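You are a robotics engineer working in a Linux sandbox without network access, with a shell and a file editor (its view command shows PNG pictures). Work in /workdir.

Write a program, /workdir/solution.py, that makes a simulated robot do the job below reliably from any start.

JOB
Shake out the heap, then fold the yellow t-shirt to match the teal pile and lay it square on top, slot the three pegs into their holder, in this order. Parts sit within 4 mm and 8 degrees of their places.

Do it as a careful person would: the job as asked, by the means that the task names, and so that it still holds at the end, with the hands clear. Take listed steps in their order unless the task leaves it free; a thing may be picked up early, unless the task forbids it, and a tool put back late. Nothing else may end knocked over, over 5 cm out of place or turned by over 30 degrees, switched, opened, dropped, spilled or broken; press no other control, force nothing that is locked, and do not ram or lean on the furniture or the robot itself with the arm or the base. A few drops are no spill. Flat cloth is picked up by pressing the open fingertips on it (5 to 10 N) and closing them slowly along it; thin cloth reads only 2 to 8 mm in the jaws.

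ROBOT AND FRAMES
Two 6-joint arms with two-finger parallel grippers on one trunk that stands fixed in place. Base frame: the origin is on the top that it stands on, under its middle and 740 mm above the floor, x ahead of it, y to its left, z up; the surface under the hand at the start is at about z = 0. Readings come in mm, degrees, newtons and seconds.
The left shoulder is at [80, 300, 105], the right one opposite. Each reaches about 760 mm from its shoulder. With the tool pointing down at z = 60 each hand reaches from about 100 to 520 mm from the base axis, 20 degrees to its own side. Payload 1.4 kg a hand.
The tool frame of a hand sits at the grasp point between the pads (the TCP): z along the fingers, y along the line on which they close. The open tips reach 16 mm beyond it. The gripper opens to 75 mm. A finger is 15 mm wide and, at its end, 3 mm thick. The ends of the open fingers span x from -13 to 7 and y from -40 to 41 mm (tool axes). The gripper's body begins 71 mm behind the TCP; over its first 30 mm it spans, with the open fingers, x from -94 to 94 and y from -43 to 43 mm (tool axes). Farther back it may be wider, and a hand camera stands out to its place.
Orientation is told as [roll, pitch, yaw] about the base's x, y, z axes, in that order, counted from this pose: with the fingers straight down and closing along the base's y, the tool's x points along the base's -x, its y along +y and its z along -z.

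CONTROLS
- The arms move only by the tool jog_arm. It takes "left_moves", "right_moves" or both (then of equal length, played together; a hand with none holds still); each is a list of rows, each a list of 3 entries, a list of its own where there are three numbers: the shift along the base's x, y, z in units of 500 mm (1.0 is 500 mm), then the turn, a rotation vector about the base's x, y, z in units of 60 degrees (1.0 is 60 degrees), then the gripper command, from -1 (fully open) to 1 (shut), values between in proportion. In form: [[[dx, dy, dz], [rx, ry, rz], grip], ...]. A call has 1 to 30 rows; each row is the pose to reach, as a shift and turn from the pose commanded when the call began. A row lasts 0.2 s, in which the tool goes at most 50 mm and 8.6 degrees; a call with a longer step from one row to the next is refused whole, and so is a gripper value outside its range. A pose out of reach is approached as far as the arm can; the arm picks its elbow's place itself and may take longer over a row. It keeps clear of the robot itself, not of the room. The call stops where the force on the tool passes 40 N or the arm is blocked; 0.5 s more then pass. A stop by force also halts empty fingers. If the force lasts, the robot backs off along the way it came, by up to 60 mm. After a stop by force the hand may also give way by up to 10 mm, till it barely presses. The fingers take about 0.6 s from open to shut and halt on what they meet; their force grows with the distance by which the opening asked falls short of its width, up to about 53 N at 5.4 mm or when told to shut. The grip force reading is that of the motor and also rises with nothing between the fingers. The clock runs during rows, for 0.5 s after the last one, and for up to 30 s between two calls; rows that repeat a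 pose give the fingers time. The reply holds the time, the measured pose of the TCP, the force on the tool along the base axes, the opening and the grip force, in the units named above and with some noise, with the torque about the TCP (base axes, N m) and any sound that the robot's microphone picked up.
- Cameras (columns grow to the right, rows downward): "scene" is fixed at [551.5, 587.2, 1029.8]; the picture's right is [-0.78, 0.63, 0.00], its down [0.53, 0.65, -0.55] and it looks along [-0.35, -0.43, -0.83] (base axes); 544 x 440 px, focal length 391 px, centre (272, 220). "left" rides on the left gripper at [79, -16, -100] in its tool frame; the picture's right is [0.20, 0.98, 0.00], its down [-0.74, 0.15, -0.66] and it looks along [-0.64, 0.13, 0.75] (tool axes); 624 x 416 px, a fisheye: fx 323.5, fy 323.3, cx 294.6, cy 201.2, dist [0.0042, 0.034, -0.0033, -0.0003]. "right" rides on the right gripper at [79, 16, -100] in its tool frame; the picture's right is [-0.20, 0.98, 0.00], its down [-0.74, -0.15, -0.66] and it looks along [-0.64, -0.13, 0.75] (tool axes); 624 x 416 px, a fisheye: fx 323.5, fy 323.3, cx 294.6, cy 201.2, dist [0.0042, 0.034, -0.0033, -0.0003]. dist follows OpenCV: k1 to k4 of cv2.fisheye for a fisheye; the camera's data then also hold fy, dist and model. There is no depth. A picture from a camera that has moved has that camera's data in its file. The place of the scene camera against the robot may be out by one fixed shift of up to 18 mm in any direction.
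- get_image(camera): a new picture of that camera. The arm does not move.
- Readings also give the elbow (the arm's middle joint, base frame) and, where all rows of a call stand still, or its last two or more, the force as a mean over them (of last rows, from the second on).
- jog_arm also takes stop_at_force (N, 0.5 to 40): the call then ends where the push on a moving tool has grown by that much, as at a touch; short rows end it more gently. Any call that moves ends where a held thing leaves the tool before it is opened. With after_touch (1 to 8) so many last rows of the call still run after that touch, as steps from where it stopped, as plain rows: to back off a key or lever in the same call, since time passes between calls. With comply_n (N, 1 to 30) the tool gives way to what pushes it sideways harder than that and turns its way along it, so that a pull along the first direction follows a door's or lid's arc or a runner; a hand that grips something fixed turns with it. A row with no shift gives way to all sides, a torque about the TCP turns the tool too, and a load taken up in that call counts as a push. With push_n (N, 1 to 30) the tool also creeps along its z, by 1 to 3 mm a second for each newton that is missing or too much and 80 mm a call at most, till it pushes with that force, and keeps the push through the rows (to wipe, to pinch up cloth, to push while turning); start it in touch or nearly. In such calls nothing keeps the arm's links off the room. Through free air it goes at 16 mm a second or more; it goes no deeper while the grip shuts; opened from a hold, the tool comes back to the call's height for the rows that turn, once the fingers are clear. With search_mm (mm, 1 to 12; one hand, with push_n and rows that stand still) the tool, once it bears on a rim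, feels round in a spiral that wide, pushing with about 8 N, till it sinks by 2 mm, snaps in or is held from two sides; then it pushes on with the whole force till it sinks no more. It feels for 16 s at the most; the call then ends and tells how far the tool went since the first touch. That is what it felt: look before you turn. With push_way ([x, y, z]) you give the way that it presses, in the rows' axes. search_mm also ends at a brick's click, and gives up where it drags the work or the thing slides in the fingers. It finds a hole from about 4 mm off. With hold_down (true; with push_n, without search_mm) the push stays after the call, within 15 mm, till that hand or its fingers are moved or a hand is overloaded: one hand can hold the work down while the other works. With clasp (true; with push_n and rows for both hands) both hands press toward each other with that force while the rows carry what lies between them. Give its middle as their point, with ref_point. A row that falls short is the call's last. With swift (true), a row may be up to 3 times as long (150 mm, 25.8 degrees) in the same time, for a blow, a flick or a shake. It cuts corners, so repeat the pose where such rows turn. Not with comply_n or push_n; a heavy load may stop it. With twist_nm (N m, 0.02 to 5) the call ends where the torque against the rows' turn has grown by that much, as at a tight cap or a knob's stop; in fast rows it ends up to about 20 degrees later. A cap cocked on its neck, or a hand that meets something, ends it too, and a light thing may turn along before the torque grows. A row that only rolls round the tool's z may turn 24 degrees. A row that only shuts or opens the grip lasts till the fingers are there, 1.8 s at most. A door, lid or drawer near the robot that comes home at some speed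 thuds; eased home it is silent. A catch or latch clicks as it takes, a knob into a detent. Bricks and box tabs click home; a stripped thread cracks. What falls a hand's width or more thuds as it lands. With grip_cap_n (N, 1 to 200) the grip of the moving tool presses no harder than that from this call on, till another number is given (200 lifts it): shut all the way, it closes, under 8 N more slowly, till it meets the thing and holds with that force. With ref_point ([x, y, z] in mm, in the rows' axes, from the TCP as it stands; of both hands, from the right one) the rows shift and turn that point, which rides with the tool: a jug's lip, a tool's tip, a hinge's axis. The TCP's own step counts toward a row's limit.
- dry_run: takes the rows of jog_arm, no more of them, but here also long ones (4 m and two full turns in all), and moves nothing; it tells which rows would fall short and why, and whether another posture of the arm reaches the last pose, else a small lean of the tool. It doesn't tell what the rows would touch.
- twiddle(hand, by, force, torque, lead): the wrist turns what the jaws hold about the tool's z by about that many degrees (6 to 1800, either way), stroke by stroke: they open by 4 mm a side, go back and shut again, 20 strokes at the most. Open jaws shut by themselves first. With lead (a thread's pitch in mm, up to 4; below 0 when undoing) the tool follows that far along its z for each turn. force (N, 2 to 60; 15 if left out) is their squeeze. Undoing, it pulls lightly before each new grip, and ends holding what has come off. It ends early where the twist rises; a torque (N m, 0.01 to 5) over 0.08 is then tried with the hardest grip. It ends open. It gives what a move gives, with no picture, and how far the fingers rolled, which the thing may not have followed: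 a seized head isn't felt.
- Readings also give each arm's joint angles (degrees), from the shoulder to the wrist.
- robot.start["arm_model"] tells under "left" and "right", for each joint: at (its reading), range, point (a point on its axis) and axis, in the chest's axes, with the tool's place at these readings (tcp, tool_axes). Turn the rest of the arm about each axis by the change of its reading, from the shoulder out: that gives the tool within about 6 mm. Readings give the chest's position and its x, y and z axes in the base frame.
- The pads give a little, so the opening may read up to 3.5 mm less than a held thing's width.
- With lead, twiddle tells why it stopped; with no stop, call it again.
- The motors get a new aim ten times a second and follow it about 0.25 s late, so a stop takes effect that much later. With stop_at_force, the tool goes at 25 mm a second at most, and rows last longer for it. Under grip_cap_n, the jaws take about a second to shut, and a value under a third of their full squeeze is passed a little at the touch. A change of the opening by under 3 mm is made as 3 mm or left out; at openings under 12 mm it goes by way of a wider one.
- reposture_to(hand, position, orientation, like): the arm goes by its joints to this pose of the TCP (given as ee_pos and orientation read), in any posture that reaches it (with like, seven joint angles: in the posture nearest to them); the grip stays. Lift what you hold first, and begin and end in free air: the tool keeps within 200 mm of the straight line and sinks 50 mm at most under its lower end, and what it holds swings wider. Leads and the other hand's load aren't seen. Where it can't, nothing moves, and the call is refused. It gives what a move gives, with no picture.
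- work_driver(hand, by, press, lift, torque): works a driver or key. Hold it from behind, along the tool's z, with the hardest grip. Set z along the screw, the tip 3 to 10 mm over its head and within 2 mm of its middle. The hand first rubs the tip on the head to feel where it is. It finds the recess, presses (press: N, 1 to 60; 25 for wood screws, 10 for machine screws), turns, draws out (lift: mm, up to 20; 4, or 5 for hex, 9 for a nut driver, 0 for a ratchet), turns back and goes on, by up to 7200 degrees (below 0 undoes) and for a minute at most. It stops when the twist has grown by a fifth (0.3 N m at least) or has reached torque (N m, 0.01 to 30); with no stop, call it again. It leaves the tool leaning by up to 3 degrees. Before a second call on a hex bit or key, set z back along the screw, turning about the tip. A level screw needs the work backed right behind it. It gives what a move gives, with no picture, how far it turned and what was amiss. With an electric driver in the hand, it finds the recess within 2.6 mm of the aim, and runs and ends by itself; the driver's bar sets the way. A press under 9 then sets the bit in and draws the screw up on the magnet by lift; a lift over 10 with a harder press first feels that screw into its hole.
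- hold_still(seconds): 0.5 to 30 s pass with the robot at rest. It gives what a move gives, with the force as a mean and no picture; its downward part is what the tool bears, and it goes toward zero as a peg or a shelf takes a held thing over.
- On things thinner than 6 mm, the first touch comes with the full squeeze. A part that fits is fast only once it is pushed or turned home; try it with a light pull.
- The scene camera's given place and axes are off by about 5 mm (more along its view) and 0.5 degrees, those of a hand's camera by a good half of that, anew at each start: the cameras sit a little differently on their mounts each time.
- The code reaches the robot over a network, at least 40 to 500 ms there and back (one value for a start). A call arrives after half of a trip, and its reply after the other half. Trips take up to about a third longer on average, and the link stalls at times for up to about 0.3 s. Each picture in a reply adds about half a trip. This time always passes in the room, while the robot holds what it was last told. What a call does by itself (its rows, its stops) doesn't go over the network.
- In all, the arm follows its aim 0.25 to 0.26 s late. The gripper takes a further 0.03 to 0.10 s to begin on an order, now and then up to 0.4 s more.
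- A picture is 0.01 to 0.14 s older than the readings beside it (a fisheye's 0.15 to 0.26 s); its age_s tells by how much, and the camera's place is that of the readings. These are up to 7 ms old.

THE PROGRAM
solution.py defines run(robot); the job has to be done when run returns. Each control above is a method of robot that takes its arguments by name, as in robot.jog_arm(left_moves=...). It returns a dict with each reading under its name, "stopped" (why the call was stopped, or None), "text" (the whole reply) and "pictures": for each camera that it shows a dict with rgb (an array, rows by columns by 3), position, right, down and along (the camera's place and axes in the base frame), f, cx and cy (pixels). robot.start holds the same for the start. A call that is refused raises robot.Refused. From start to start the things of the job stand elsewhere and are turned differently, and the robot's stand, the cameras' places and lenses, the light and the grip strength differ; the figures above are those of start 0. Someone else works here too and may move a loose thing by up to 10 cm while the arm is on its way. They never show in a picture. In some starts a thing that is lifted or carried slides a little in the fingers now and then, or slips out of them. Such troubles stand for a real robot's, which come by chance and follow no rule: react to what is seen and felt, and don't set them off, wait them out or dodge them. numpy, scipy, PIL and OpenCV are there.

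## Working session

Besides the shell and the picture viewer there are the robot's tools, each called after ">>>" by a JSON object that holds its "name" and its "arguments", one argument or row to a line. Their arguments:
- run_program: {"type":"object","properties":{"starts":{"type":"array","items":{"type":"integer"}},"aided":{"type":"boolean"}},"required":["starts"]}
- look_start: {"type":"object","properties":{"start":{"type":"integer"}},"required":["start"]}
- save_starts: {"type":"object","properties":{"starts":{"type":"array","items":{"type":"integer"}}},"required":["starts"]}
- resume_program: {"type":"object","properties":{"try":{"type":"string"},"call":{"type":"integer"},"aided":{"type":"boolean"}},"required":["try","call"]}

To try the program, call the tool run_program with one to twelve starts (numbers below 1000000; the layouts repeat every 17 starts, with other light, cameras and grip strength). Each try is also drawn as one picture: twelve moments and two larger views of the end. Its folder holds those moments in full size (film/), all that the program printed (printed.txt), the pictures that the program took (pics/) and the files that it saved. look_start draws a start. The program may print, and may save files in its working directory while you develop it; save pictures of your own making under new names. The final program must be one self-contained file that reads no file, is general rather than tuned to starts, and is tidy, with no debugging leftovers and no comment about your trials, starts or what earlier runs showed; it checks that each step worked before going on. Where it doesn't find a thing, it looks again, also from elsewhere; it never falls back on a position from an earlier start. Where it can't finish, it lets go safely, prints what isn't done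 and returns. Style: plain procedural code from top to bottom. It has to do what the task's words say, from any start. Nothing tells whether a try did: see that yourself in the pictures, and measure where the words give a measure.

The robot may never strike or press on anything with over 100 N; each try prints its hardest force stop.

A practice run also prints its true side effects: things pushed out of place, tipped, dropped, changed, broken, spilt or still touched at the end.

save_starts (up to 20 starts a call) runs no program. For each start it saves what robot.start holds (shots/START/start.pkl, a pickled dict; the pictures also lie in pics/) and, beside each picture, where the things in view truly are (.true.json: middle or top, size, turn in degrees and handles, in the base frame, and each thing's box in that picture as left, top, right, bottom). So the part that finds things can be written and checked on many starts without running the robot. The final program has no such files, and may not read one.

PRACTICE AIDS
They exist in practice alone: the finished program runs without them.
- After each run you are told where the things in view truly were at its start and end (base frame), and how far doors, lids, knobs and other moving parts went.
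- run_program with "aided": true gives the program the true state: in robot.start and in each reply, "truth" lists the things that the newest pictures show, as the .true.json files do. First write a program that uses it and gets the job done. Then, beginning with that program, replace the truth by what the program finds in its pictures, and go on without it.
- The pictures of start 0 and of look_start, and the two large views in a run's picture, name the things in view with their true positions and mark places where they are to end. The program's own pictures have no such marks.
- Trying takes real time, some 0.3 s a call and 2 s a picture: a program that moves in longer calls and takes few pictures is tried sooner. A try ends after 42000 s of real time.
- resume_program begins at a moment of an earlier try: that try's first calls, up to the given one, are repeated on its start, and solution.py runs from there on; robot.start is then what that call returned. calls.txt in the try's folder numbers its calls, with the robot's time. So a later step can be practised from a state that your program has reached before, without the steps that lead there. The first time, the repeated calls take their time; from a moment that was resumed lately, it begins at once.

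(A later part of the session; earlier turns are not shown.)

View /tmp/a.jpg

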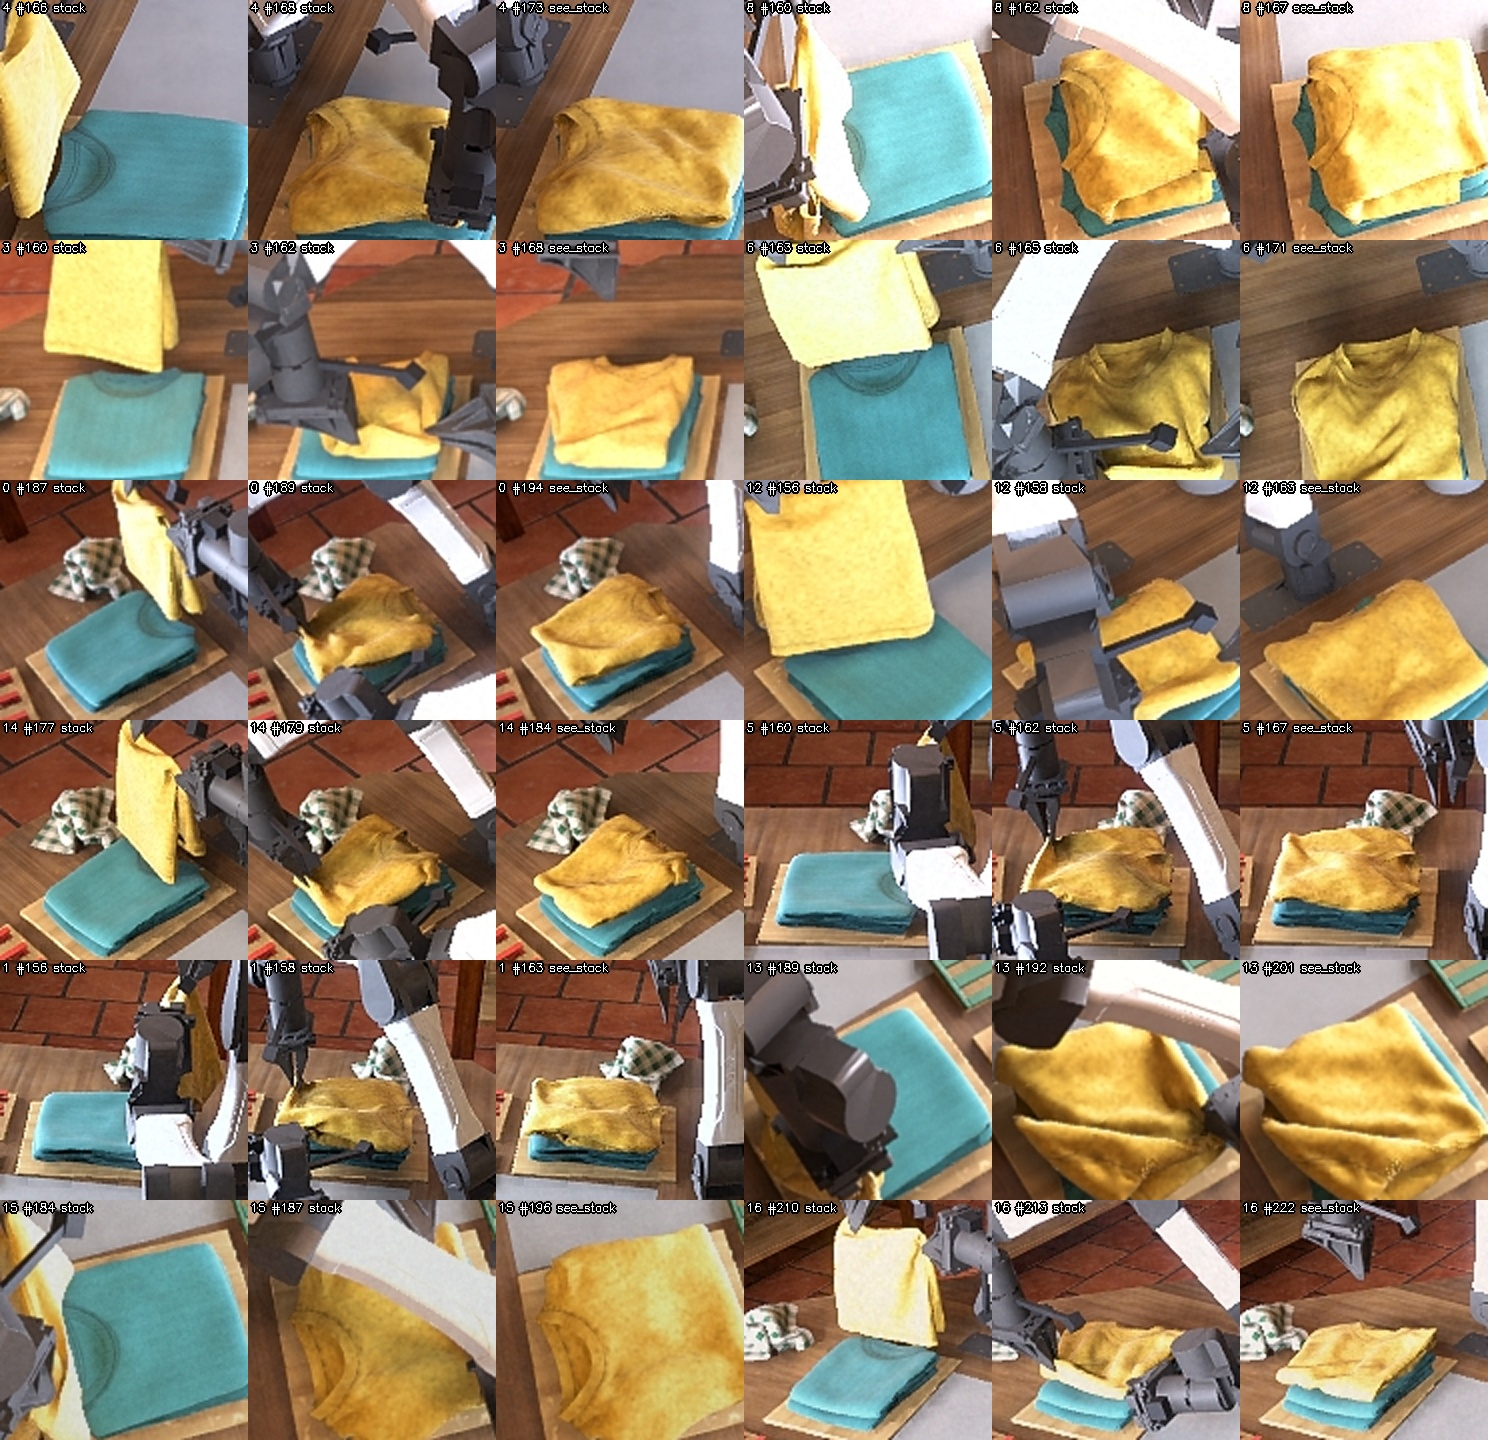

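```bash
cd /workdir; cat > solution.py <<'E'
import time
def run(robot):
    print(time.strftime('%H:%M:%S'), robot.start['time_s'], list(robot.start), list(robot.start.get('pictures', {})))
E
sed -n '12,24p' runs/028_start4/calls.txt | cut -c1-150; grep "^#1[0-9] " runs/028_start4/log.txt
```

```text
12 12.6 s jog_arm
13 12.7 s get_image
14 16.1 s jog_arm
15 16.3 s get_image
16 16.5 s get_image
17 17.9 s jog_arm
18 18.0 s get_image
19 18.2 s get_image
20 19.5 s jog_arm
21 22.1 s jog_arm
22 25.8 s jog_arm
23 26.9 s jog_arm
24 27.8 s jog_arm
#11 shake_out.take_heap.see_heap t 11.8 wall 35  
#12 shake_out.take_heap.see_heap t 12.6 wall 37  
#14 shake_out.take_heap.take t 16.1 wall 49  
#17 shake_out.take_heap.take t 17.9 wall 57  
```

```bash
cd /workdir; ls; ls src old dev runs | head -150; wc -l src/*.py; cat src/build.sh
```

```text
dev
old
pics
runs
shots
solution.py
src
start0
dev:
arms.py
cal.py
calfit.py
cam.py
col.pkl
dip.py
e1.py
e2.py
e3.py
e4.py
e5.py
e6.py
ed.py
face.py
fake.py
fitcol.py
flare.py
floorfit.py
hang.py
ids.py
kin.py
lib0.py
lib1.py
lib2.py
lib3.py
loc.py
mont.py
own.py
peg2.py
pegall.py
pegerr.py
pegtest.py
pf.py
pg.sh
pile.py
pin.py
pl.sh
ps.py
rail.py
rail2.py
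reg.py
s3.py
scan.py
seg_t.py
sh2.py
sheet.py
slot.py
slot2.py
st.sh
stk.py
tr.py
v_tmp.py
ws.txt

old:
src14
src_015
src_016
src_021
src_022
src_023
src_025
src_026

runs:
002_start3
003_start11
003_start3
003_start4
003_start6
003_start9
004_start1
004_start13
004_start15
004_start16
004_start2
004_start3
004_start4
004_start5
004_start6
004_start7
004_start8
004_start9
005_start1
005_start13
005_start15
005_start2
005_start3
005_start4
005_start6
005_start9
006_start1
006_start13
006_start15
006_start16
006_start2
006_start3
006_start4
006_start5
006_start6
006_start7
006_start8
006_start9
007_start1
008_start2
009_start1
009_start2
010_start1
010_start2
012_start1
012_start13
012_start15
012_start16
012_start18
012_start21
012_start25
012_start30
012_start32
012_start33
012_start4
012_start8
013_start1
013_start2
013_start3
013_start4
013_start5
013_start6
014_start1
014_start13
014_start15
014_start16
014_start18
014_start2
014_start21
014_start25
014_start3
014_start4
014_start5
014_start8
015_start0
015_start1
015_start12
015_start13
015_start2
015_start3
015_start4
015_start5
015_start6
015_start7
   328 src/a_arm.py
   300 src/b_see.py
   227 src/c_cloth.py
   369 src/d_shirt.py
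   383 src/e_pegs.py
   112 src/fake.py
    11 src/fk.py
     1 src/ids.py
    50 src/job11.py
    32 src/job13.py
    58 src/job14.py
    48 src/job15.py
    18 src/job16.py
    32 src/job17.py
    11 src/job18.py
    41 src/job19.py
    40 src/job23.py
    10 src/job24.py
    44 src/job26.py
    37 src/job28.py
    41 src/z_dbg.py
  2193 total
cd /workdir/src; cat a_arm.py b_see.py c_cloth.py d_shirt.py $(ls e_*.py 2>/dev/null) z_dbg.py ids.py $1 > ../solution.py
```

```bash
cd /workdir; cat src/a_arm.py src/b_see.py
```

```text
import re
from itertools import product

import cv2
import numpy as np
from scipy.ndimage import map_coordinates
from scipy.optimize import least_squares
from scipy.spatial.transform import Rotation as Rot

HANDS = ("left", "right")
SIDE = {"left": 1, "right": -1}
OTHER = {"left": "right", "right": "left"}
BASE = {"left": np.array([60.0, 300.0]), "right": np.array([60.0, -300.0])}
TOOL_DOWN = np.diag([-1.0, 1.0, -1.0])
TIP = np.array([-3.0, 0.0, 16.0])  # middle of the fingertips, in the tool frame
WRIST_TO_TIP = TIP + [43.5, 0, 166.5]
UP = np.array([0.0, 0.0, 1.0])
AHEAD = np.array([1.0, 0.0])
JOINT_RANGE = np.array([[-140, -84, 28, -83, -83, -113], [140, 114, 168, 83, 83, 113]])
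# Balls that stand for the left arm (the right one mirrors y): link, centre in the link's frame, radius.
BALLS = np.array([
    [0, 0, 0, 137, 50], [0, 0, -10, 262, 58], [1, 0, -5, 70, 39], [1, 0, -5, 125, 25], [1, 0, -7, 180, 24],
    [1, -5, -19, 265, 22], [2, 0, -25, 49, 20], [2, -78, 0, 79, 30], [2, -35, 0, 79, 25], [3, 7, -13, 36, 20],
    [4, 8, 0, -83, 30], [4, -82, -38, -92, 14], [4, -88, 35, -92, 12], [4, 81, -23, -135, 14],
    [4, 70, 26, -98, 10], [4, -45, 0, -100, 25], [4, 3, 0, -10, 14]])
RADII = BALLS[:, 4]
ALONG_EDGE = (1, 0.12, 0.12)  # cloth bends freely about the fingertips' edge, the tool's x
SAME_SLOPE = ((0.15, 1, 0.15), (0.15, 1, 0.15), (0.15, 13, 0.15))  # the jaws close as steeply as asked
SAME_FACING = ((0.2, 0.1, 0.1), (0.5, 8, 0.5), (0.2, 0.1, 0.1))  # what hangs from the jaws keeps facing the robot
# Usual errors and their spread: of the six joints and the hand's droop (degrees), then of a camera's mount
# (shifts in mm, turns in degrees).
ARM_ERRORS = np.array([[0, 0.2, 0.3, 0.9, 0, 0, 1.3, 0, 0, 0, 0, 0, 0],
                       [1.3, 0.5, 0.6, 1.8, 1.7, 2, 0.3, 1.5, 1.5, 1.5, 0.3, 0.3, 0.3]])
SCENE_ERRORS = np.array([[0, 0, 0, 0, 0, 0], [10, 10, 10, 0.4, 0.4, 0.5]])
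ERRORS = {"left": ARM_ERRORS, "right": ARM_ERRORS, "scene": SCENE_ERRORS}

state = {}  # the robot, its newest readings and their errors, the openings asked of the jaws and what they pinch


class Setback(Exception):
    """A step did not work out."""


# ---------------------------------------------------------------- geometry

def unit(v):
    v = np.asarray(v, float)
    return v / (np.linalg.norm(v) + 1e-12)


def at(p, z):
    return np.array([p[0], p[1], z], float)


def left_of(d):
    return np.array([-d[1], d[0]])


def angle(d):
    return np.degrees(np.arctan2(d[1], d[0]))


def heading(degrees):
    return np.array([np.cos(np.radians(degrees)), np.sin(np.radians(degrees))])


def turn(axis, degrees):
    """Rotations about one axis."""
    return Rot.from_rotvec(np.multiply.outer(np.radians(degrees), unit(axis))).as_matrix()


def tilt(lean):
    """Turn that leans the fingertips along `lean`, by its length in degrees."""
    return turn([lean[1], -lean[0], 0], np.hypot(*lean))


def tool(yaw, lean=(0, 0)):
    return tilt(lean) @ turn(UP, yaw) @ TOOL_DOWN


def axes_from(x, z):
    """Tool axes with this x, and z as near to the given one as that allows."""
    x = unit(x)
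    z = unit(z - x * (x @ z))
    return np.column_stack([x, np.cross(z, x), z])


def turn_by(degrees):
    """The rotation with this rotation vector."""
    return cv2.Rodrigues(np.radians(degrees))[0]


def turn_between(Ra, Rb):
    return np.degrees(Rot.from_matrix(Rb @ Ra.T).as_rotvec())


def between(a, b, t):
    """The pose a share t of the way from a to b. A pose is (place of the fingertips, tool axes as columns)."""
    return a[0] + (b[0] - a[0]) * t, turn_by(turn_between(a[1], b[1]) * t) @ a[1]


# ---------------------------------------------------------------- arm model

def joints(hand, p, R):
    """Joint angles for a pose or a stack of poses. Beyond reach the elbow bends backward."""
    wrist = p - R @ WRIST_TO_TIP - at(BASE[hand], 105)
    swing = np.arctan2(wrist[..., 1], wrist[..., 0])
    cos, sin = np.cos(swing)[..., None], np.sin(swing)[..., None]
    out, left, up = cos * R[..., 0, :] + sin * R[..., 1, :], cos * R[..., 1, :] - sin * R[..., 0, :], R[..., 2, :]
    pitch = np.arctan2(out[..., 2], up[..., 2]) % (2 * np.pi)
    r = np.hypot(wrist[..., 0], wrist[..., 1]) - 20 - 73.9 * np.sin(pitch)
    h = wrist[..., 2] - 73.9 * np.cos(pitch)
    c = (r * r + h * h - 264 ** 2 - 252.2 ** 2) / (2 * 264 * 252.2)
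    bend = np.arccos(np.clip(c, -1, 1)) - np.maximum(0, c - 1)
    shoulder = np.arctan2(r, h) - np.arctan2(252.2 * np.sin(bend), 264 + 252.2 * np.cos(bend))
    elbow = bend + np.radians(13.77)
    x = out * np.cos(pitch)[..., None] - up * np.sin(pitch)[..., None]
    return np.degrees(np.stack([swing, shoulder, elbow, pitch - shoulder - elbow,
                                np.arcsin(np.clip(left[..., 2], -1, 1)), np.arctan2(-x[..., 1], x[..., 0])], -1))


def frames(hand, q):
    """Origins and axes of the links for a stack of joint angles; the last one is the tool's pose."""
    x, y, z = np.eye(3)
    swing = turn(z, q[:, 0])
    upper, fore, wrist = [swing @ turn(y, a) for a in (q[:, 1], q[:, 1:3].sum(1) - 13.77, q[:, 1:4].sum(1))]
    neck = wrist @ turn(x, -q[:, 4])
    axes = [upper, fore, wrist, neck, neck @ turn(z, q[:, 5])]
    steps = [at(BASE[hand], 105) + 20 * swing @ x, 264 * upper @ z, 252.2 * fore @ z, 73.9 * wrist @ z,
             axes[4] @ WRIST_TO_TIP]
    return np.cumsum(steps, 0), np.array(axes)


def twists(hand, p, R, point):
    """How a point on the hand shifts and turns for one degree of each joint, and of the hand's droop."""
    origins, axes = [part[:, 0] for part in frames(hand, joints(hand, p, R)[None])]
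    lines = np.array([UP, *[axes[0][:, 1]] * 3, -axes[2][:, 0], R[:, 2], np.cross(UP, R[:, 2])])
    pivots = np.array([at(BASE[hand], 0), *origins[[0, 1, 2, 3, 3, 2]]])
    return np.hstack([np.radians(np.cross(lines, point - pivots)), lines])


def trued(hand, p, R, sign=1):
    """The true pose for a read one, or with a sign of -1 the other way round."""
    twist = sign * state["errors"][hand][:7] @ twists(hand, p, R, p)
    return p + twist[:3], turn_by(twist[3:]) @ R


def balls(hand, q):
    """Centres of the arm's balls, for each row of joint angles."""
    origins, axes = frames(hand, np.atleast_2d(q))
    link = BALLS[:, 0]
    return np.swapaxes(origins[link], 0, 1) + np.einsum("bnij,bj->nbi", axes[link], BALLS[:, 1:4] * [1, SIDE[hand], 1])


def gap(a, b):
    """Least distance between two arms, given by their balls."""
    return (np.linalg.norm(a[:, :, None] - b[:, None], axis=-1) - RADII[:, None] - RADII).min((1, 2))


def strain(hand, q, other, floor):
    """By how much postures break the joints' ranges or come too near the arm's own axis, the table,
    the trunk or the other arm."""
    own = balls(hand, q)
    shoulder, elbow, pitch = np.radians([q[:, 1], q[:, 1:3].sum(1) - 13.77, q[:, 1:4].sum(1)])
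    excess = [
        (12 - 264 * np.sin(shoulder) - 252.2 * np.sin(elbow) - 73.9 * np.sin(pitch)) / 4,
        np.maximum(JOINT_RANGE[0] - q, q - JOINT_RANGE[1]).max(1),
        np.minimum(q[:, 2] - 123, q[:, 2] + 0.35 * q[:, 3] - 146),
        (50 - q[:, 2]) / 12,
        (floor + 6 + RADII - own[..., 2])[:, :-1].max(1),
        (58 + RADII - np.linalg.norm(own[..., :2], axis=-1)).max(1),
        (105 + RADII - np.linalg.norm(own - at(BASE[OTHER[hand]], 50), axis=-1)).max(1),
        np.zeros(len(q)) if other is None else (40 - gap(own, other)) / 2]
    return (np.maximum(0, excess) ** 2).sum(0)


def plan(wishes, care=1, floor=0, before=None):
    """Tool axes, as near to each hand's wish as the arms can take them.

    A wish is (places, axes). `care` weighs the errors of the axes' components (base axes by tool axes);
    `before` holds the poses just before, to whose joint angles the new ones keep close.
    """
    dice = np.random.default_rng(0)
    best = {h: (before or wishes)[h][1] for h in wishes}
    arms = {h: None if h in wishes else balls(h, joints(h, *pose(h))) for h in HANDS}
    total = {}
    for spread in (30, 22, 15, 10, 6, 3, 1.5):
        for h, (places, wish) in wishes.items():
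            turns = Rot.from_rotvec(dice.normal(0, spread, (120 if before else 500, 3)), degrees=True).as_matrix()
            R = np.concatenate([[best[h], wish], turns @ best[h]])
            cost = ((R - wish) ** 2 * care).sum((1, 2))
            for p in np.atleast_2d(places):
                q = joints(h, p, R)
                cost += strain(h, q, arms[OTHER[h]], floor) / 30 + (np.maximum(0, abs(q[:, 4]) - 55) / 50) ** 2
            if before:
                cost += (((q - joints(h, *before[h])) / 55) ** 4).sum(1)
            best[h], arms[h], total[h] = R[cost.argmin()], balls(h, q[cost.argmin()]), cost.min()
    return best, sum(total.values())


def planned(stations, care, floor=0):
    """Stations (dicts of the hands' wished poses), cut short and given axes that the arms can take."""
    done = [{h: pose(h) for h in stations[0]}]
    for a, b in zip(done[:1] + list(stations), stations):
        count = 1 + int(max(max(np.linalg.norm(b[h][0] - a[h][0]) / 70,
                                np.linalg.norm(turn_between(a[h][1], b[h][1])) / 25) for h in b))
        for t in np.linspace(0, 1, count + 1)[1:]:
            wishes = {h: between(a[h], b[h], t) for h in b}
            axes, cost = plan(wishes, care, floor, done[-1])
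            done.append({h: (wishes[h][0], axes[h]) for h in b})
            trace(done[-1], wishes, cost)  #dbg
    return done[1:]


# ---------------------------------------------------------------- moving

def reading(hand, name):
    return state["readings"][hand + "_" + name]


def read_pose(hand):
    R = Rot.from_euler("xyz", reading(hand, "orientation"), degrees=True).as_matrix() @ TOOL_DOWN
    return np.array(reading(hand, "ee_pos"), float) + R @ TIP, R


def pose(hand):
    return trued(hand, *read_pose(hand))


def rows_between(a, b, step, degrees):
    """How many rows of at most this step and turn lie between two stations (dicts of the hands' poses)."""
    return max(max(np.linalg.norm(b[h][0] - b[h][1] @ TIP - a[h][0] + a[h][1] @ TIP) / step,
                   np.linalg.norm(turn_between(a[h][1], b[h][1])) / degrees) for h in a)


def play(rows, **options):
    """Play each hand's rows of (place, axes, opening); tells why they were stopped, if they were.

    A row that an arm cannot take ends a call. The next call then leads on to the row behind it.
    """
    origin, pace = {h: pose(h) for h in rows}, 3 if options.get("swift") else 1
    while all(rows.values()):
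        lead = int(rows_between(origin, {h: own[0] for h, own in rows.items()}, 47 * pace, 8 * pace))
        call = {h: [*[(*between(origin[h], own[0], (k + 1) / (lead + 1)), own[0][2]) for k in range(lead)], *own][:30]
                for h, own in rows.items()}
        moves = {}
        for hand, own in call.items():
            p0, R0 = trued(hand, *origin[hand], -1)
            moves[hand + "_moves"] = []
            for place, axes, opening in own:
                p, R = trued(hand, place, axes, -1)
                moves[hand + "_moves"].append([((p - R @ TIP - p0 + R0 @ TIP) / 500).tolist(),
                                               (turn_between(R0, R) / 60).tolist(),
                                               float(np.clip(1 - opening / 37.5, -1, 1))])
                state["opening"][hand] = opening
        reply = state["readings"] = state["robot"].jog_arm(**moves, **options)
        note(call)  #dbg
        if reply["stopped"]:
            return reply["stopped"]
        short = re.search(r"out of reach.*?row (\d+)", reply["text"])
        origin = {h: pose(h) if short else call[h][-1][:2] for h in rows}
        rows = {h: own[max(1, (int(short[1]) if short else 30) - lead):] for h, own in rows.items()}
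    return None


def go(*stations, step=44, opening=None, wait=0, rest=0, **options):
    """Straight moves through stations (dicts of the hands' poses), in rows of at most `step` mm,
    with `wait` rows at the first station and `rest` rows at the last."""
    path = [{h: pose(h) for h in stations[0]}, *stations]
    degrees = 20 if options.get("swift") else 7.5
    total = np.cumsum([0] + [1e-6 + rows_between(a, b, step, degrees) for a, b in zip(path, path[1:])])
    marks = np.interp(np.linspace(0, total[-1], int(total[-1]) + 2)[1:], total, np.arange(len(path)))
    rows = {h: [] for h in path[0]}
    for mark in sorted([*marks, *[1] * wait, *[marks[-1]] * rest]):
        i = min(int(mark), len(path) - 2)
        for h, own in rows.items():
            own.append((*between(path[i][h], path[i + 1][h], mark - i),
                        state["opening"][h] if opening is None else opening))
    return play(rows, **options)


def shifted(hands, shift):
    """The hands' poses, moved by one shift."""
    return {h: (pose(h)[0] + shift, pose(h)[1]) for h in hands}


def fly(goals, above=120, opening=None):
    """Quick moves of empty hands by their joints at a safe height, one after the other where they would meet."""
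    ends = [{h: pose(h) for h in goals}, goals]
    if max(np.linalg.norm((goals[h][0] - pose(h)[0])[:2]) + np.linalg.norm(turn_between(goals[h][1], pose(h)[1]))
           for h in goals) < 50:
        return go(goals, opening=opening, rest=1)
    raised = []
    for end in ends:
        wishes = {h: (at(p, max(p[2], above)), R) for h, (p, R) in end.items()}
        axes = plan(wishes, floor=above - 40)[0]
        raised.append({h: (wishes[h][0], axes[h]) for h in goals})
    first, last = [{h: joints(h, *end.get(h, pose(h))) for h in HANDS} for end in raised]
    t = np.linspace(0, 1, 25)
    routes = []
    for share, lead in ((1, "left"), (0.7, "left"), (0.7, "right"), (0.5, "left"), (0.5, "right")):
        q = {h: first[h] + np.outer(np.clip((t if h == lead else t - 1 + share) / share, 0, 1), last[h] - first[h])
             for h in HANDS}
        routes.append((sum(strain(h, q[h], balls(OTHER[h], q[OTHER[h]]), 0).max() for h in goals) - 40 * share, q))
    log('  fly', [round(r[0]) for r in routes])  #dbg
    tools = {h: [part[-1] for part in frames(h, q)] for h, q in min(routes, key=lambda r: r[0])[1].items()}
    middle = [{h: (at(tools[h][0][i], max(tools[h][0][i][2], above)), tools[h][1][i]) for h in goals}
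              for i in range(len(t))]
    return go(*middle, goals, step=100, opening=opening, rest=1, swift=True)


def park(centre=(340, 0), radius=260, hands=HANDS):
    """Put the arms where they hide least of a patch of the table from the scene camera."""
    eye = np.array(state["robot"].start["pictures"]["scene"]["position"], float)
    spots = np.array([at(centre + r * radius * heading(a), 0) for r in (0.5, 1) for a in range(0, 360, 15)])
    sight = (eye - spots) / np.linalg.norm(eye - spots, axis=1)[:, None]
    goals = {}
    for hand in hands:
        options = []
        for swing, r in product((70, 100, 130), (250, 380)):
            out = heading(SIDE[hand] * swing)
            goal = at(BASE[hand] + r * out, 150), tool(angle(out), out * 12)
            miss = np.linalg.norm(np.cross(balls(hand, joints(hand, *goal))[0, :, None] - spots, sight), axis=-1)
            options.append(((miss < np.maximum(RADII, 45)[:, None] + 25).any(0).sum() + swing / 100 + r / 1000, goal))
        goals[hand] = min(options, key=lambda o: o[0])[1]
    fly(goals, above=140)


# ---------------------------------------------------------------- seeing

def look(camera):
    """A new picture, with the camera's pose corrected for the errors known so far."""
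    reply = state["robot"].get_image(camera=camera)
    picture = reply["pictures"][camera]
    eye, effects = np.array(picture["position"], float), np.eye(6)
    if camera in HANDS:
        p, R = read_pose(camera)
        effects = np.vstack([twists(camera, p, R, eye), np.kron(np.eye(2), R.T)])
    twist = state["errors"][camera] @ effects
    axes = {name: turn_by(twist[3:]) @ picture[name] for name in ("right", "down", "along")}
    picture = dict(picture, position=eye + twist[:3], effects=effects, **axes)
    keep(camera, reply, picture)  #dbg
    return picture


def project(picture, points):
    axes = np.array([picture["right"], picture["down"], picture["along"]], float)
    q = (points - picture["position"]) @ axes.T
    if "dist" in picture:
        r = np.hypot(q[..., 0], q[..., 1]) + 1e-9
        theta = np.arctan2(r, q[..., 2])
        scale = theta * np.polyval(list(picture["dist"])[::-1] + [1], theta ** 2) / r
    else:
        scale = 1 / np.maximum(q[..., 2], 1)
    return (picture["cx"] + picture["f"] * q[..., 0] * scale,
            picture["cy"] + picture.get("fy", picture["f"]) * q[..., 1] * scale)


def grid(centre, half, step, along=AHEAD):
    """Places on the table, row by row along `along`; `half` is the half length and half width."""
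    s, t = np.meshgrid(*[np.arange(-v, v + step / 2, step) for v in np.broadcast_to(half, 2)], indexing="ij")
    return np.asarray(centre[:2], float) + s[..., None] * along + t[..., None] * left_of(along)


def sample(picture, points):
    """The picture's colours at a grid of points; black where it does not show them."""
    u, v = project(picture, points)
    smooth = cv2.GaussianBlur(np.asarray(picture["rgb"], np.float32), (0, 0), 0.6)
    return cv2.remap(smooth, u.astype(np.float32), v.astype(np.float32), cv2.INTER_LINEAR)


def top_view(picture, places, z):
    return sample(picture, np.dstack([places, np.full(places.shape[:2], float(z))]))


def disc(pixels):
    return cv2.getStructuringElement(cv2.MORPH_ELLIPSE, (int(pixels) | 1, int(pixels) | 1))


def morph(mask, operation, pixels):
    return cv2.morphologyEx(mask.astype(np.uint8), operation, disc(pixels)) > 0


def yellowness(view):
    r, g, b = view[..., 0], view[..., 1], view[..., 2]
    return np.where(r > g - 12, (g - b - 0.7 * (r - g)) / (g + 60), 0)


def yellow(view, step):
    """Yellow cloth, with the narrow highlights on it that the camera shows as white."""
    cloth = yellowness(view) > 0.11
    white = (view[..., :2].min(-1) > 246) & ~cloth
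    narrow = white & ~morph(morph(white, cv2.MORPH_OPEN, 24 / step), cv2.MORPH_DILATE, 16 / step)
    return cloth | (narrow & morph(cloth, cv2.MORPH_DILATE, 20 / step))


def teal(view, step):
    r, g, b = view[..., 0], view[..., 1], view[..., 2]
    return (g - r > 0.13 * (g + 40)) & (b - r > 0.72 * (g - r))


def pieces(mask, places, weight=1.0):
    """The places of each connected part of a mask, holes included; the weightiest comes first."""
    step = np.linalg.norm(places[0, 1] - places[0, 0])
    mask, weight, found = morph(mask, cv2.MORPH_OPEN, 4 / step), np.broadcast_to(weight, mask.shape), []
    for outline in cv2.findContours(mask.astype(np.uint8), cv2.RETR_EXTERNAL, cv2.CHAIN_APPROX_NONE)[0]:
        if cv2.contourArea(outline) * step ** 2 > 120:
            found.append(cv2.drawContours(np.zeros(mask.shape, np.uint8), [outline], -1, 1, -1) > 0)
    return [places[inside] for inside in sorted(found, key=lambda inside: -weight[inside].sum())]


def patches(picture, colour, centre, half, step, heights):
    """Points of the table under each thing of a colour that fills these heights; the largest comes first."""
    places = grid(centre, half, step)
    views = [top_view(picture, places, z) for z in heights]
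    weight = np.clip(yellowness(views[0]) - 0.15, 0.001, 0.1) if colour is yellow else 1.0
    return pieces(np.all([colour(view, step) for view in views], 0), places, weight)


def in_view(picture, hand, places, z):
    """Which places a hand's picture shows, clear of its own fingers."""
    p, R = pose(hand)
    free = np.zeros(np.shape(picture["rgb"]), np.float32)
    free[2:-90, 2:-2] = 1
    for side in (1, -1):
        corners = [(x, side * (reading(hand, "grip_width") / 2 + y), depth) for depth, width, thickness in
                   ((2, 10, 5), (-35, 15, 12), (-75, 22, 28)) for x in (-width, width) for y in (-4, thickness)]
        pixels = np.column_stack(project(picture, p + np.array(corners) @ R.T)).astype(np.int32)
        cv2.fillConvexPoly(free, cv2.convexHull(pixels), (0, 0, 0))
    return top_view(dict(picture, rgb=free), places, z)[..., 0] > 0.99


def raster(points, centre, half, step, along=AHEAD):
    """Which cells of a grid hold points."""
    mask = np.zeros(grid(centre, half, step).shape[:2], bool)
    cells = np.int32(np.floor(((points - centre[:2]) @ np.column_stack([along, left_of(along)]) + half) / step + 0.51))
    cells = cells[((cells >= 0) & (cells < mask.shape)).all(1)]
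    mask[cells[:, 0], cells[:, 1]] = True
    return mask


def offset(picture, hand, colour, heights, outline, p, guess):
    """By how much a hand's picture shows a known outline shifted around p, and how well the two agree then."""
    step, half, reach = 2.5, 100, 45
    places = grid(p + guess, half, step)
    seen = np.all([colour(top_view(picture, places, z), step) for z in heights], 0)
    weight = np.exp(-((places - p - guess) ** 2).sum(-1) / 2 / 55 ** 2)
    weight *= np.all([in_view(picture, hand, places, z) for z in heights], 0)
    known = raster(outline, p, half + reach, step)
    agreed = cv2.matchTemplate(np.float32(2 * known - 1), np.float32((2 * seen - 1) * weight), cv2.TM_CCORR)
    agreed /= weight.sum() + 1
    shifts = -grid((0, 0), reach, step)
    best = np.unravel_index((agreed - (shifts ** 2).sum(-1) / 150 ** 2).argmax(), agreed.shape)
    return guess + shifts[best], agreed[best] * ((seen * weight).sum() > 0.015 * weight.sum())


def footprint(*search):
    return (patches(*search) + [np.zeros((0, 2))])[0]


def nearby(points, p, radius):
    return points[np.linalg.norm(points - p[:2], axis=1) < radius]


def tip_of(points, out):
    reach = points @ out
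    return points[reach > reach.max() - 3].mean(0)


def corner_of(points, side, end):
    """Where a thing's side and end meet; `side` and `end` point outward, at right angles."""
    p = tip_of(points, unit(side + end))
    for _ in range(2):
        back, inward = (p - points) @ end, (p - points) @ side
        along_side = points[(back > 12) & (back < 36)]
        along_end = points[(inward > 6) & (inward < 32)]
        if min(len(along_side), len(along_end)) < 10:
            break
        p = side * np.percentile(along_side @ side, 99) + end * np.percentile(along_end @ end, 99)
    return p


def farthest_pair(points):
    hull = cv2.convexHull(points.astype(np.float32))[:, 0].astype(float)
    apart = np.linalg.norm(hull[:, None] - hull, axis=-1)
    return hull[list(np.unravel_index(apart.argmax(), apart.shape))]


def box_of(points, toward=AHEAD):
    """Middle, axis (the one nearest to `toward`), length and width of the tightest box."""
    centre, _, degrees = cv2.minAreaRect(points.astype(np.float32))
    axis = max((heading(degrees + k) for k in (0, 90, 180, 270)), key=lambda d: d @ toward)
    return np.array(centre), axis, np.ptp(points @ axis), np.ptp(points @ left_of(axis))


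def see_shirt(thick=6):
    """The shirt's footprint in the scene camera, with the arms out of the way."""
    park()
    points = footprint(look("scene"), yellow, (350, 60), (300, 560), 2, (thick / 2,))
    if len(points) < 2000:
        raise Setback("the yellow shirt is not in sight")
    return points


def camera_mount(hand):
    """Where the hand's camera sits, and its line of sight over the fingertips, in the tool frame."""
    picture, (p, R) = state["readings"]["pictures"][hand], read_pose(hand)
    return R.T @ (picture["position"] - p), R.T @ unit(picture["along"] - 0.15 * np.array(picture["down"]))


def look_down(hand, target, height, roll=0):
    """A picture from as nearly straight above `target` as the hand's camera gets, with the wrist rolled
    by about so many degrees."""
    mount, sight = state["mount"][hand]
    out = unit(target[:2] - BASE[hand])
    other = balls(OTHER[hand], joints(OTHER[hand], *pose(OTHER[hand])))
    options = []
    for back, aside in product(range(-80, 400, 40), (0, -60, 60)):
        eye = target + at(left_of(out) * aside - out * back, height)
        R = turn(target - eye, np.arange(0, 360, 10)) @ Rot.align_vectors([unit(target - eye)], [sight])[0].as_matrix()
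        p = eye - R @ mount
        q = joints(hand, p, R)
        cost = np.hypot(back, aside) + 0.3 * abs(q[:, 5] - roll) + 10 * strain(hand, q, other, 60)
        options.append((cost.min(), p[cost.argmin()], R[cost.argmin()]))
    _, p, R = min(options, key=lambda o: o[0])
    fly({hand: (p, R)}, above=min(170, p[2]), opening=75)
    go(shifted([hand], 0))
    return look(hand)


def sharpened(points, colour, z, rolls=(0,)):
    """A footprint from the scene camera, corrected wherever the right hand's camera sees it from above."""
    centre = box_of(points)[0]
    places, mask = grid(centre, 280, 2), raster(points, centre, 280, 2)
    near = morph(mask, cv2.MORPH_DILATE, 41)
    for roll in rolls:
        picture = look_down("right", at(centre, z), 330, roll)
        mask = np.where(in_view(picture, "right", places, z), colour(top_view(picture, places, z), 2) & near, mask)
    found = pieces(mask, places)
    if not found or len(found[0]) < 0.6 * len(points):
        raise Setback("the cloth is not where it was seen")
    return found[0]


def neckline(picture, hand, centre, half, opening, z):
    """How clearly a hand's picture shows the front collar's arc, open toward `opening`, and where."""
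    places = grid(centre, np.add(half, 70), 1, opening)
    view = top_view(picture, places, z)
    cloth = morph(yellow(view, 1) & in_view(picture, hand, places, z), cv2.MORPH_ERODE, 9)
    shade = np.log(view[..., 1] + view[..., 2] + 20)
    s, t = np.mgrid[-12:13, -12:13]
    scores = []
    for depth in (42, 54, 66):
        lines = []
        for u in np.linspace(-0.9, 0.9, 11):
            normal = unit([1, -2 * u * depth / 55])
            across, along = (s * normal[0] + t * normal[1]) / 1.3, (s * normal[1] - t * normal[0]) / 4.5
            kernel = (across ** 2 - 1) * np.exp(-(across ** 2 + along ** 2) / 2)
            dark = cv2.dilate(cv2.filter2D(shade, -1, kernel - kernel.mean()) * cloth, disc(7))
            lines.append(np.roll(dark, (-round(depth * u * u), -round(55 * u)), (0, 1))[70:-70, 70:-70])
        scores.append(np.percentile(lines, 25, axis=0))
    score = np.max(scores, 0)
    return score.max(), places[70:-70, 70:-70][np.unravel_index(score.argmax(), score.shape)]




# ---------------------------------------------------------------- calibrating

EDGE_HEIGHT = 4  # of the outline of a flat shirt


def on_table(eye, sights):
    return eye + sights * (EDGE_HEIGHT - eye[2]) / sights[:, 2:]


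def shirt_edge(picture, hand, centre):
    """Lines of sight to the shirt's outline in a hand's picture."""
    places = grid(centre, 330, 1.5)
    cloth = raster(footprint(picture, yellow, centre, 330, 1.5, (EDGE_HEIGHT,)), centre, 330, 1.5)
    edge = morph(cloth, cv2.MORPH_GRADIENT, 3) & morph(in_view(picture, hand, places, EDGE_HEIGHT), cv2.MORPH_ERODE, 9)
    sights = np.column_stack([places[edge], np.full(edge.sum(), EDGE_HEIGHT)])[::9] - picture["position"]
    return sights[-sights[:, 2] > 0.5 * np.linalg.norm(sights, axis=1)]


def fit_errors(outline, eye, views):
    """Further errors of the arms and cameras with which the hands' views of the shirt's edge fall on its outline
    as the scene camera shows it from `eye`, and the median distance that is left."""
    centre = outline.mean(0)
    inside = np.uint8(raster(outline, centre, 400, 2))
    distance = cv2.distanceTransform(1 - inside, cv2.DIST_L2, 0) - cv2.distanceTransform(inside, cv2.DIST_L2, 0)
    distance = 2 * cv2.GaussianBlur(np.float64(distance - 0.5 * np.sign(distance)), (0, 0), 1.5)

    def errors_of(x):
        return {name: part * ERRORS[name][1] for name, part in zip(ERRORS, np.split(x[1:], [13, 26]))}

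    def distances(x):
        errors, places = errors_of(x), []
        for hand, picture, sights in views:
            twist = errors[hand] @ picture["effects"]
            places.append(on_table(picture["position"] + twist[:3], sights @ turn_by(twist[3:]).T))
        seen = on_table(eye, (np.vstack(places) - eye - errors["scene"][:3]) @ turn_by(errors["scene"][3:]))
        return map_coordinates(distance, (seen[:, :2] - centre + 400).T / 2, order=1, mode="nearest") - 3 * x[0]

    x = np.zeros(33)
    for limit in (40, 12, 5):
        x = least_squares(lambda x: np.append(limit * np.tanh(distances(x) / limit) / 7, x), x, max_nfev=15).x
    log('  calibrated', 'grow', (3 * x[0]).round(1), 'left', np.percentile(abs(distances(x)), [50, 80, 95]).round(1), len(distances(x)))  #dbg
    return errors_of(x), np.median(abs(distances(x)))


def calibrate(hem, along):
    """Find the errors of the arms and cameras from views of the flat shirt's corners in many postures."""
    state["errors"] = {name: usual for name, (usual, _) in ERRORS.items()}
    park()
    scene, views = look("scene"), []
    outline = footprint(scene, yellow, hem + along * 200, 400, 2, (EDGE_HEIGHT,))
    for hand in HANDS:
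        for s, t, height, roll in V['views']:
            target = hem + along * s + left_of(along) * t * SIDE[hand]
            picture = look_down(hand, at(target, 0), height, roll * SIDE[hand])
            views.append((hand, picture, shirt_edge(picture, hand, hem + along * 200)))
        park()
    errors, left = fit_errors(outline, scene["position"], views)
    if left > 4:
        raise Setback("the cameras do not agree on where the shirt lies")
    state["errors"] = {name: state["errors"][name] + errors[name] for name in errors}
    log('  errors', {k: v.round(1).tolist() for k, v in state['errors'].items()})  #dbg
```

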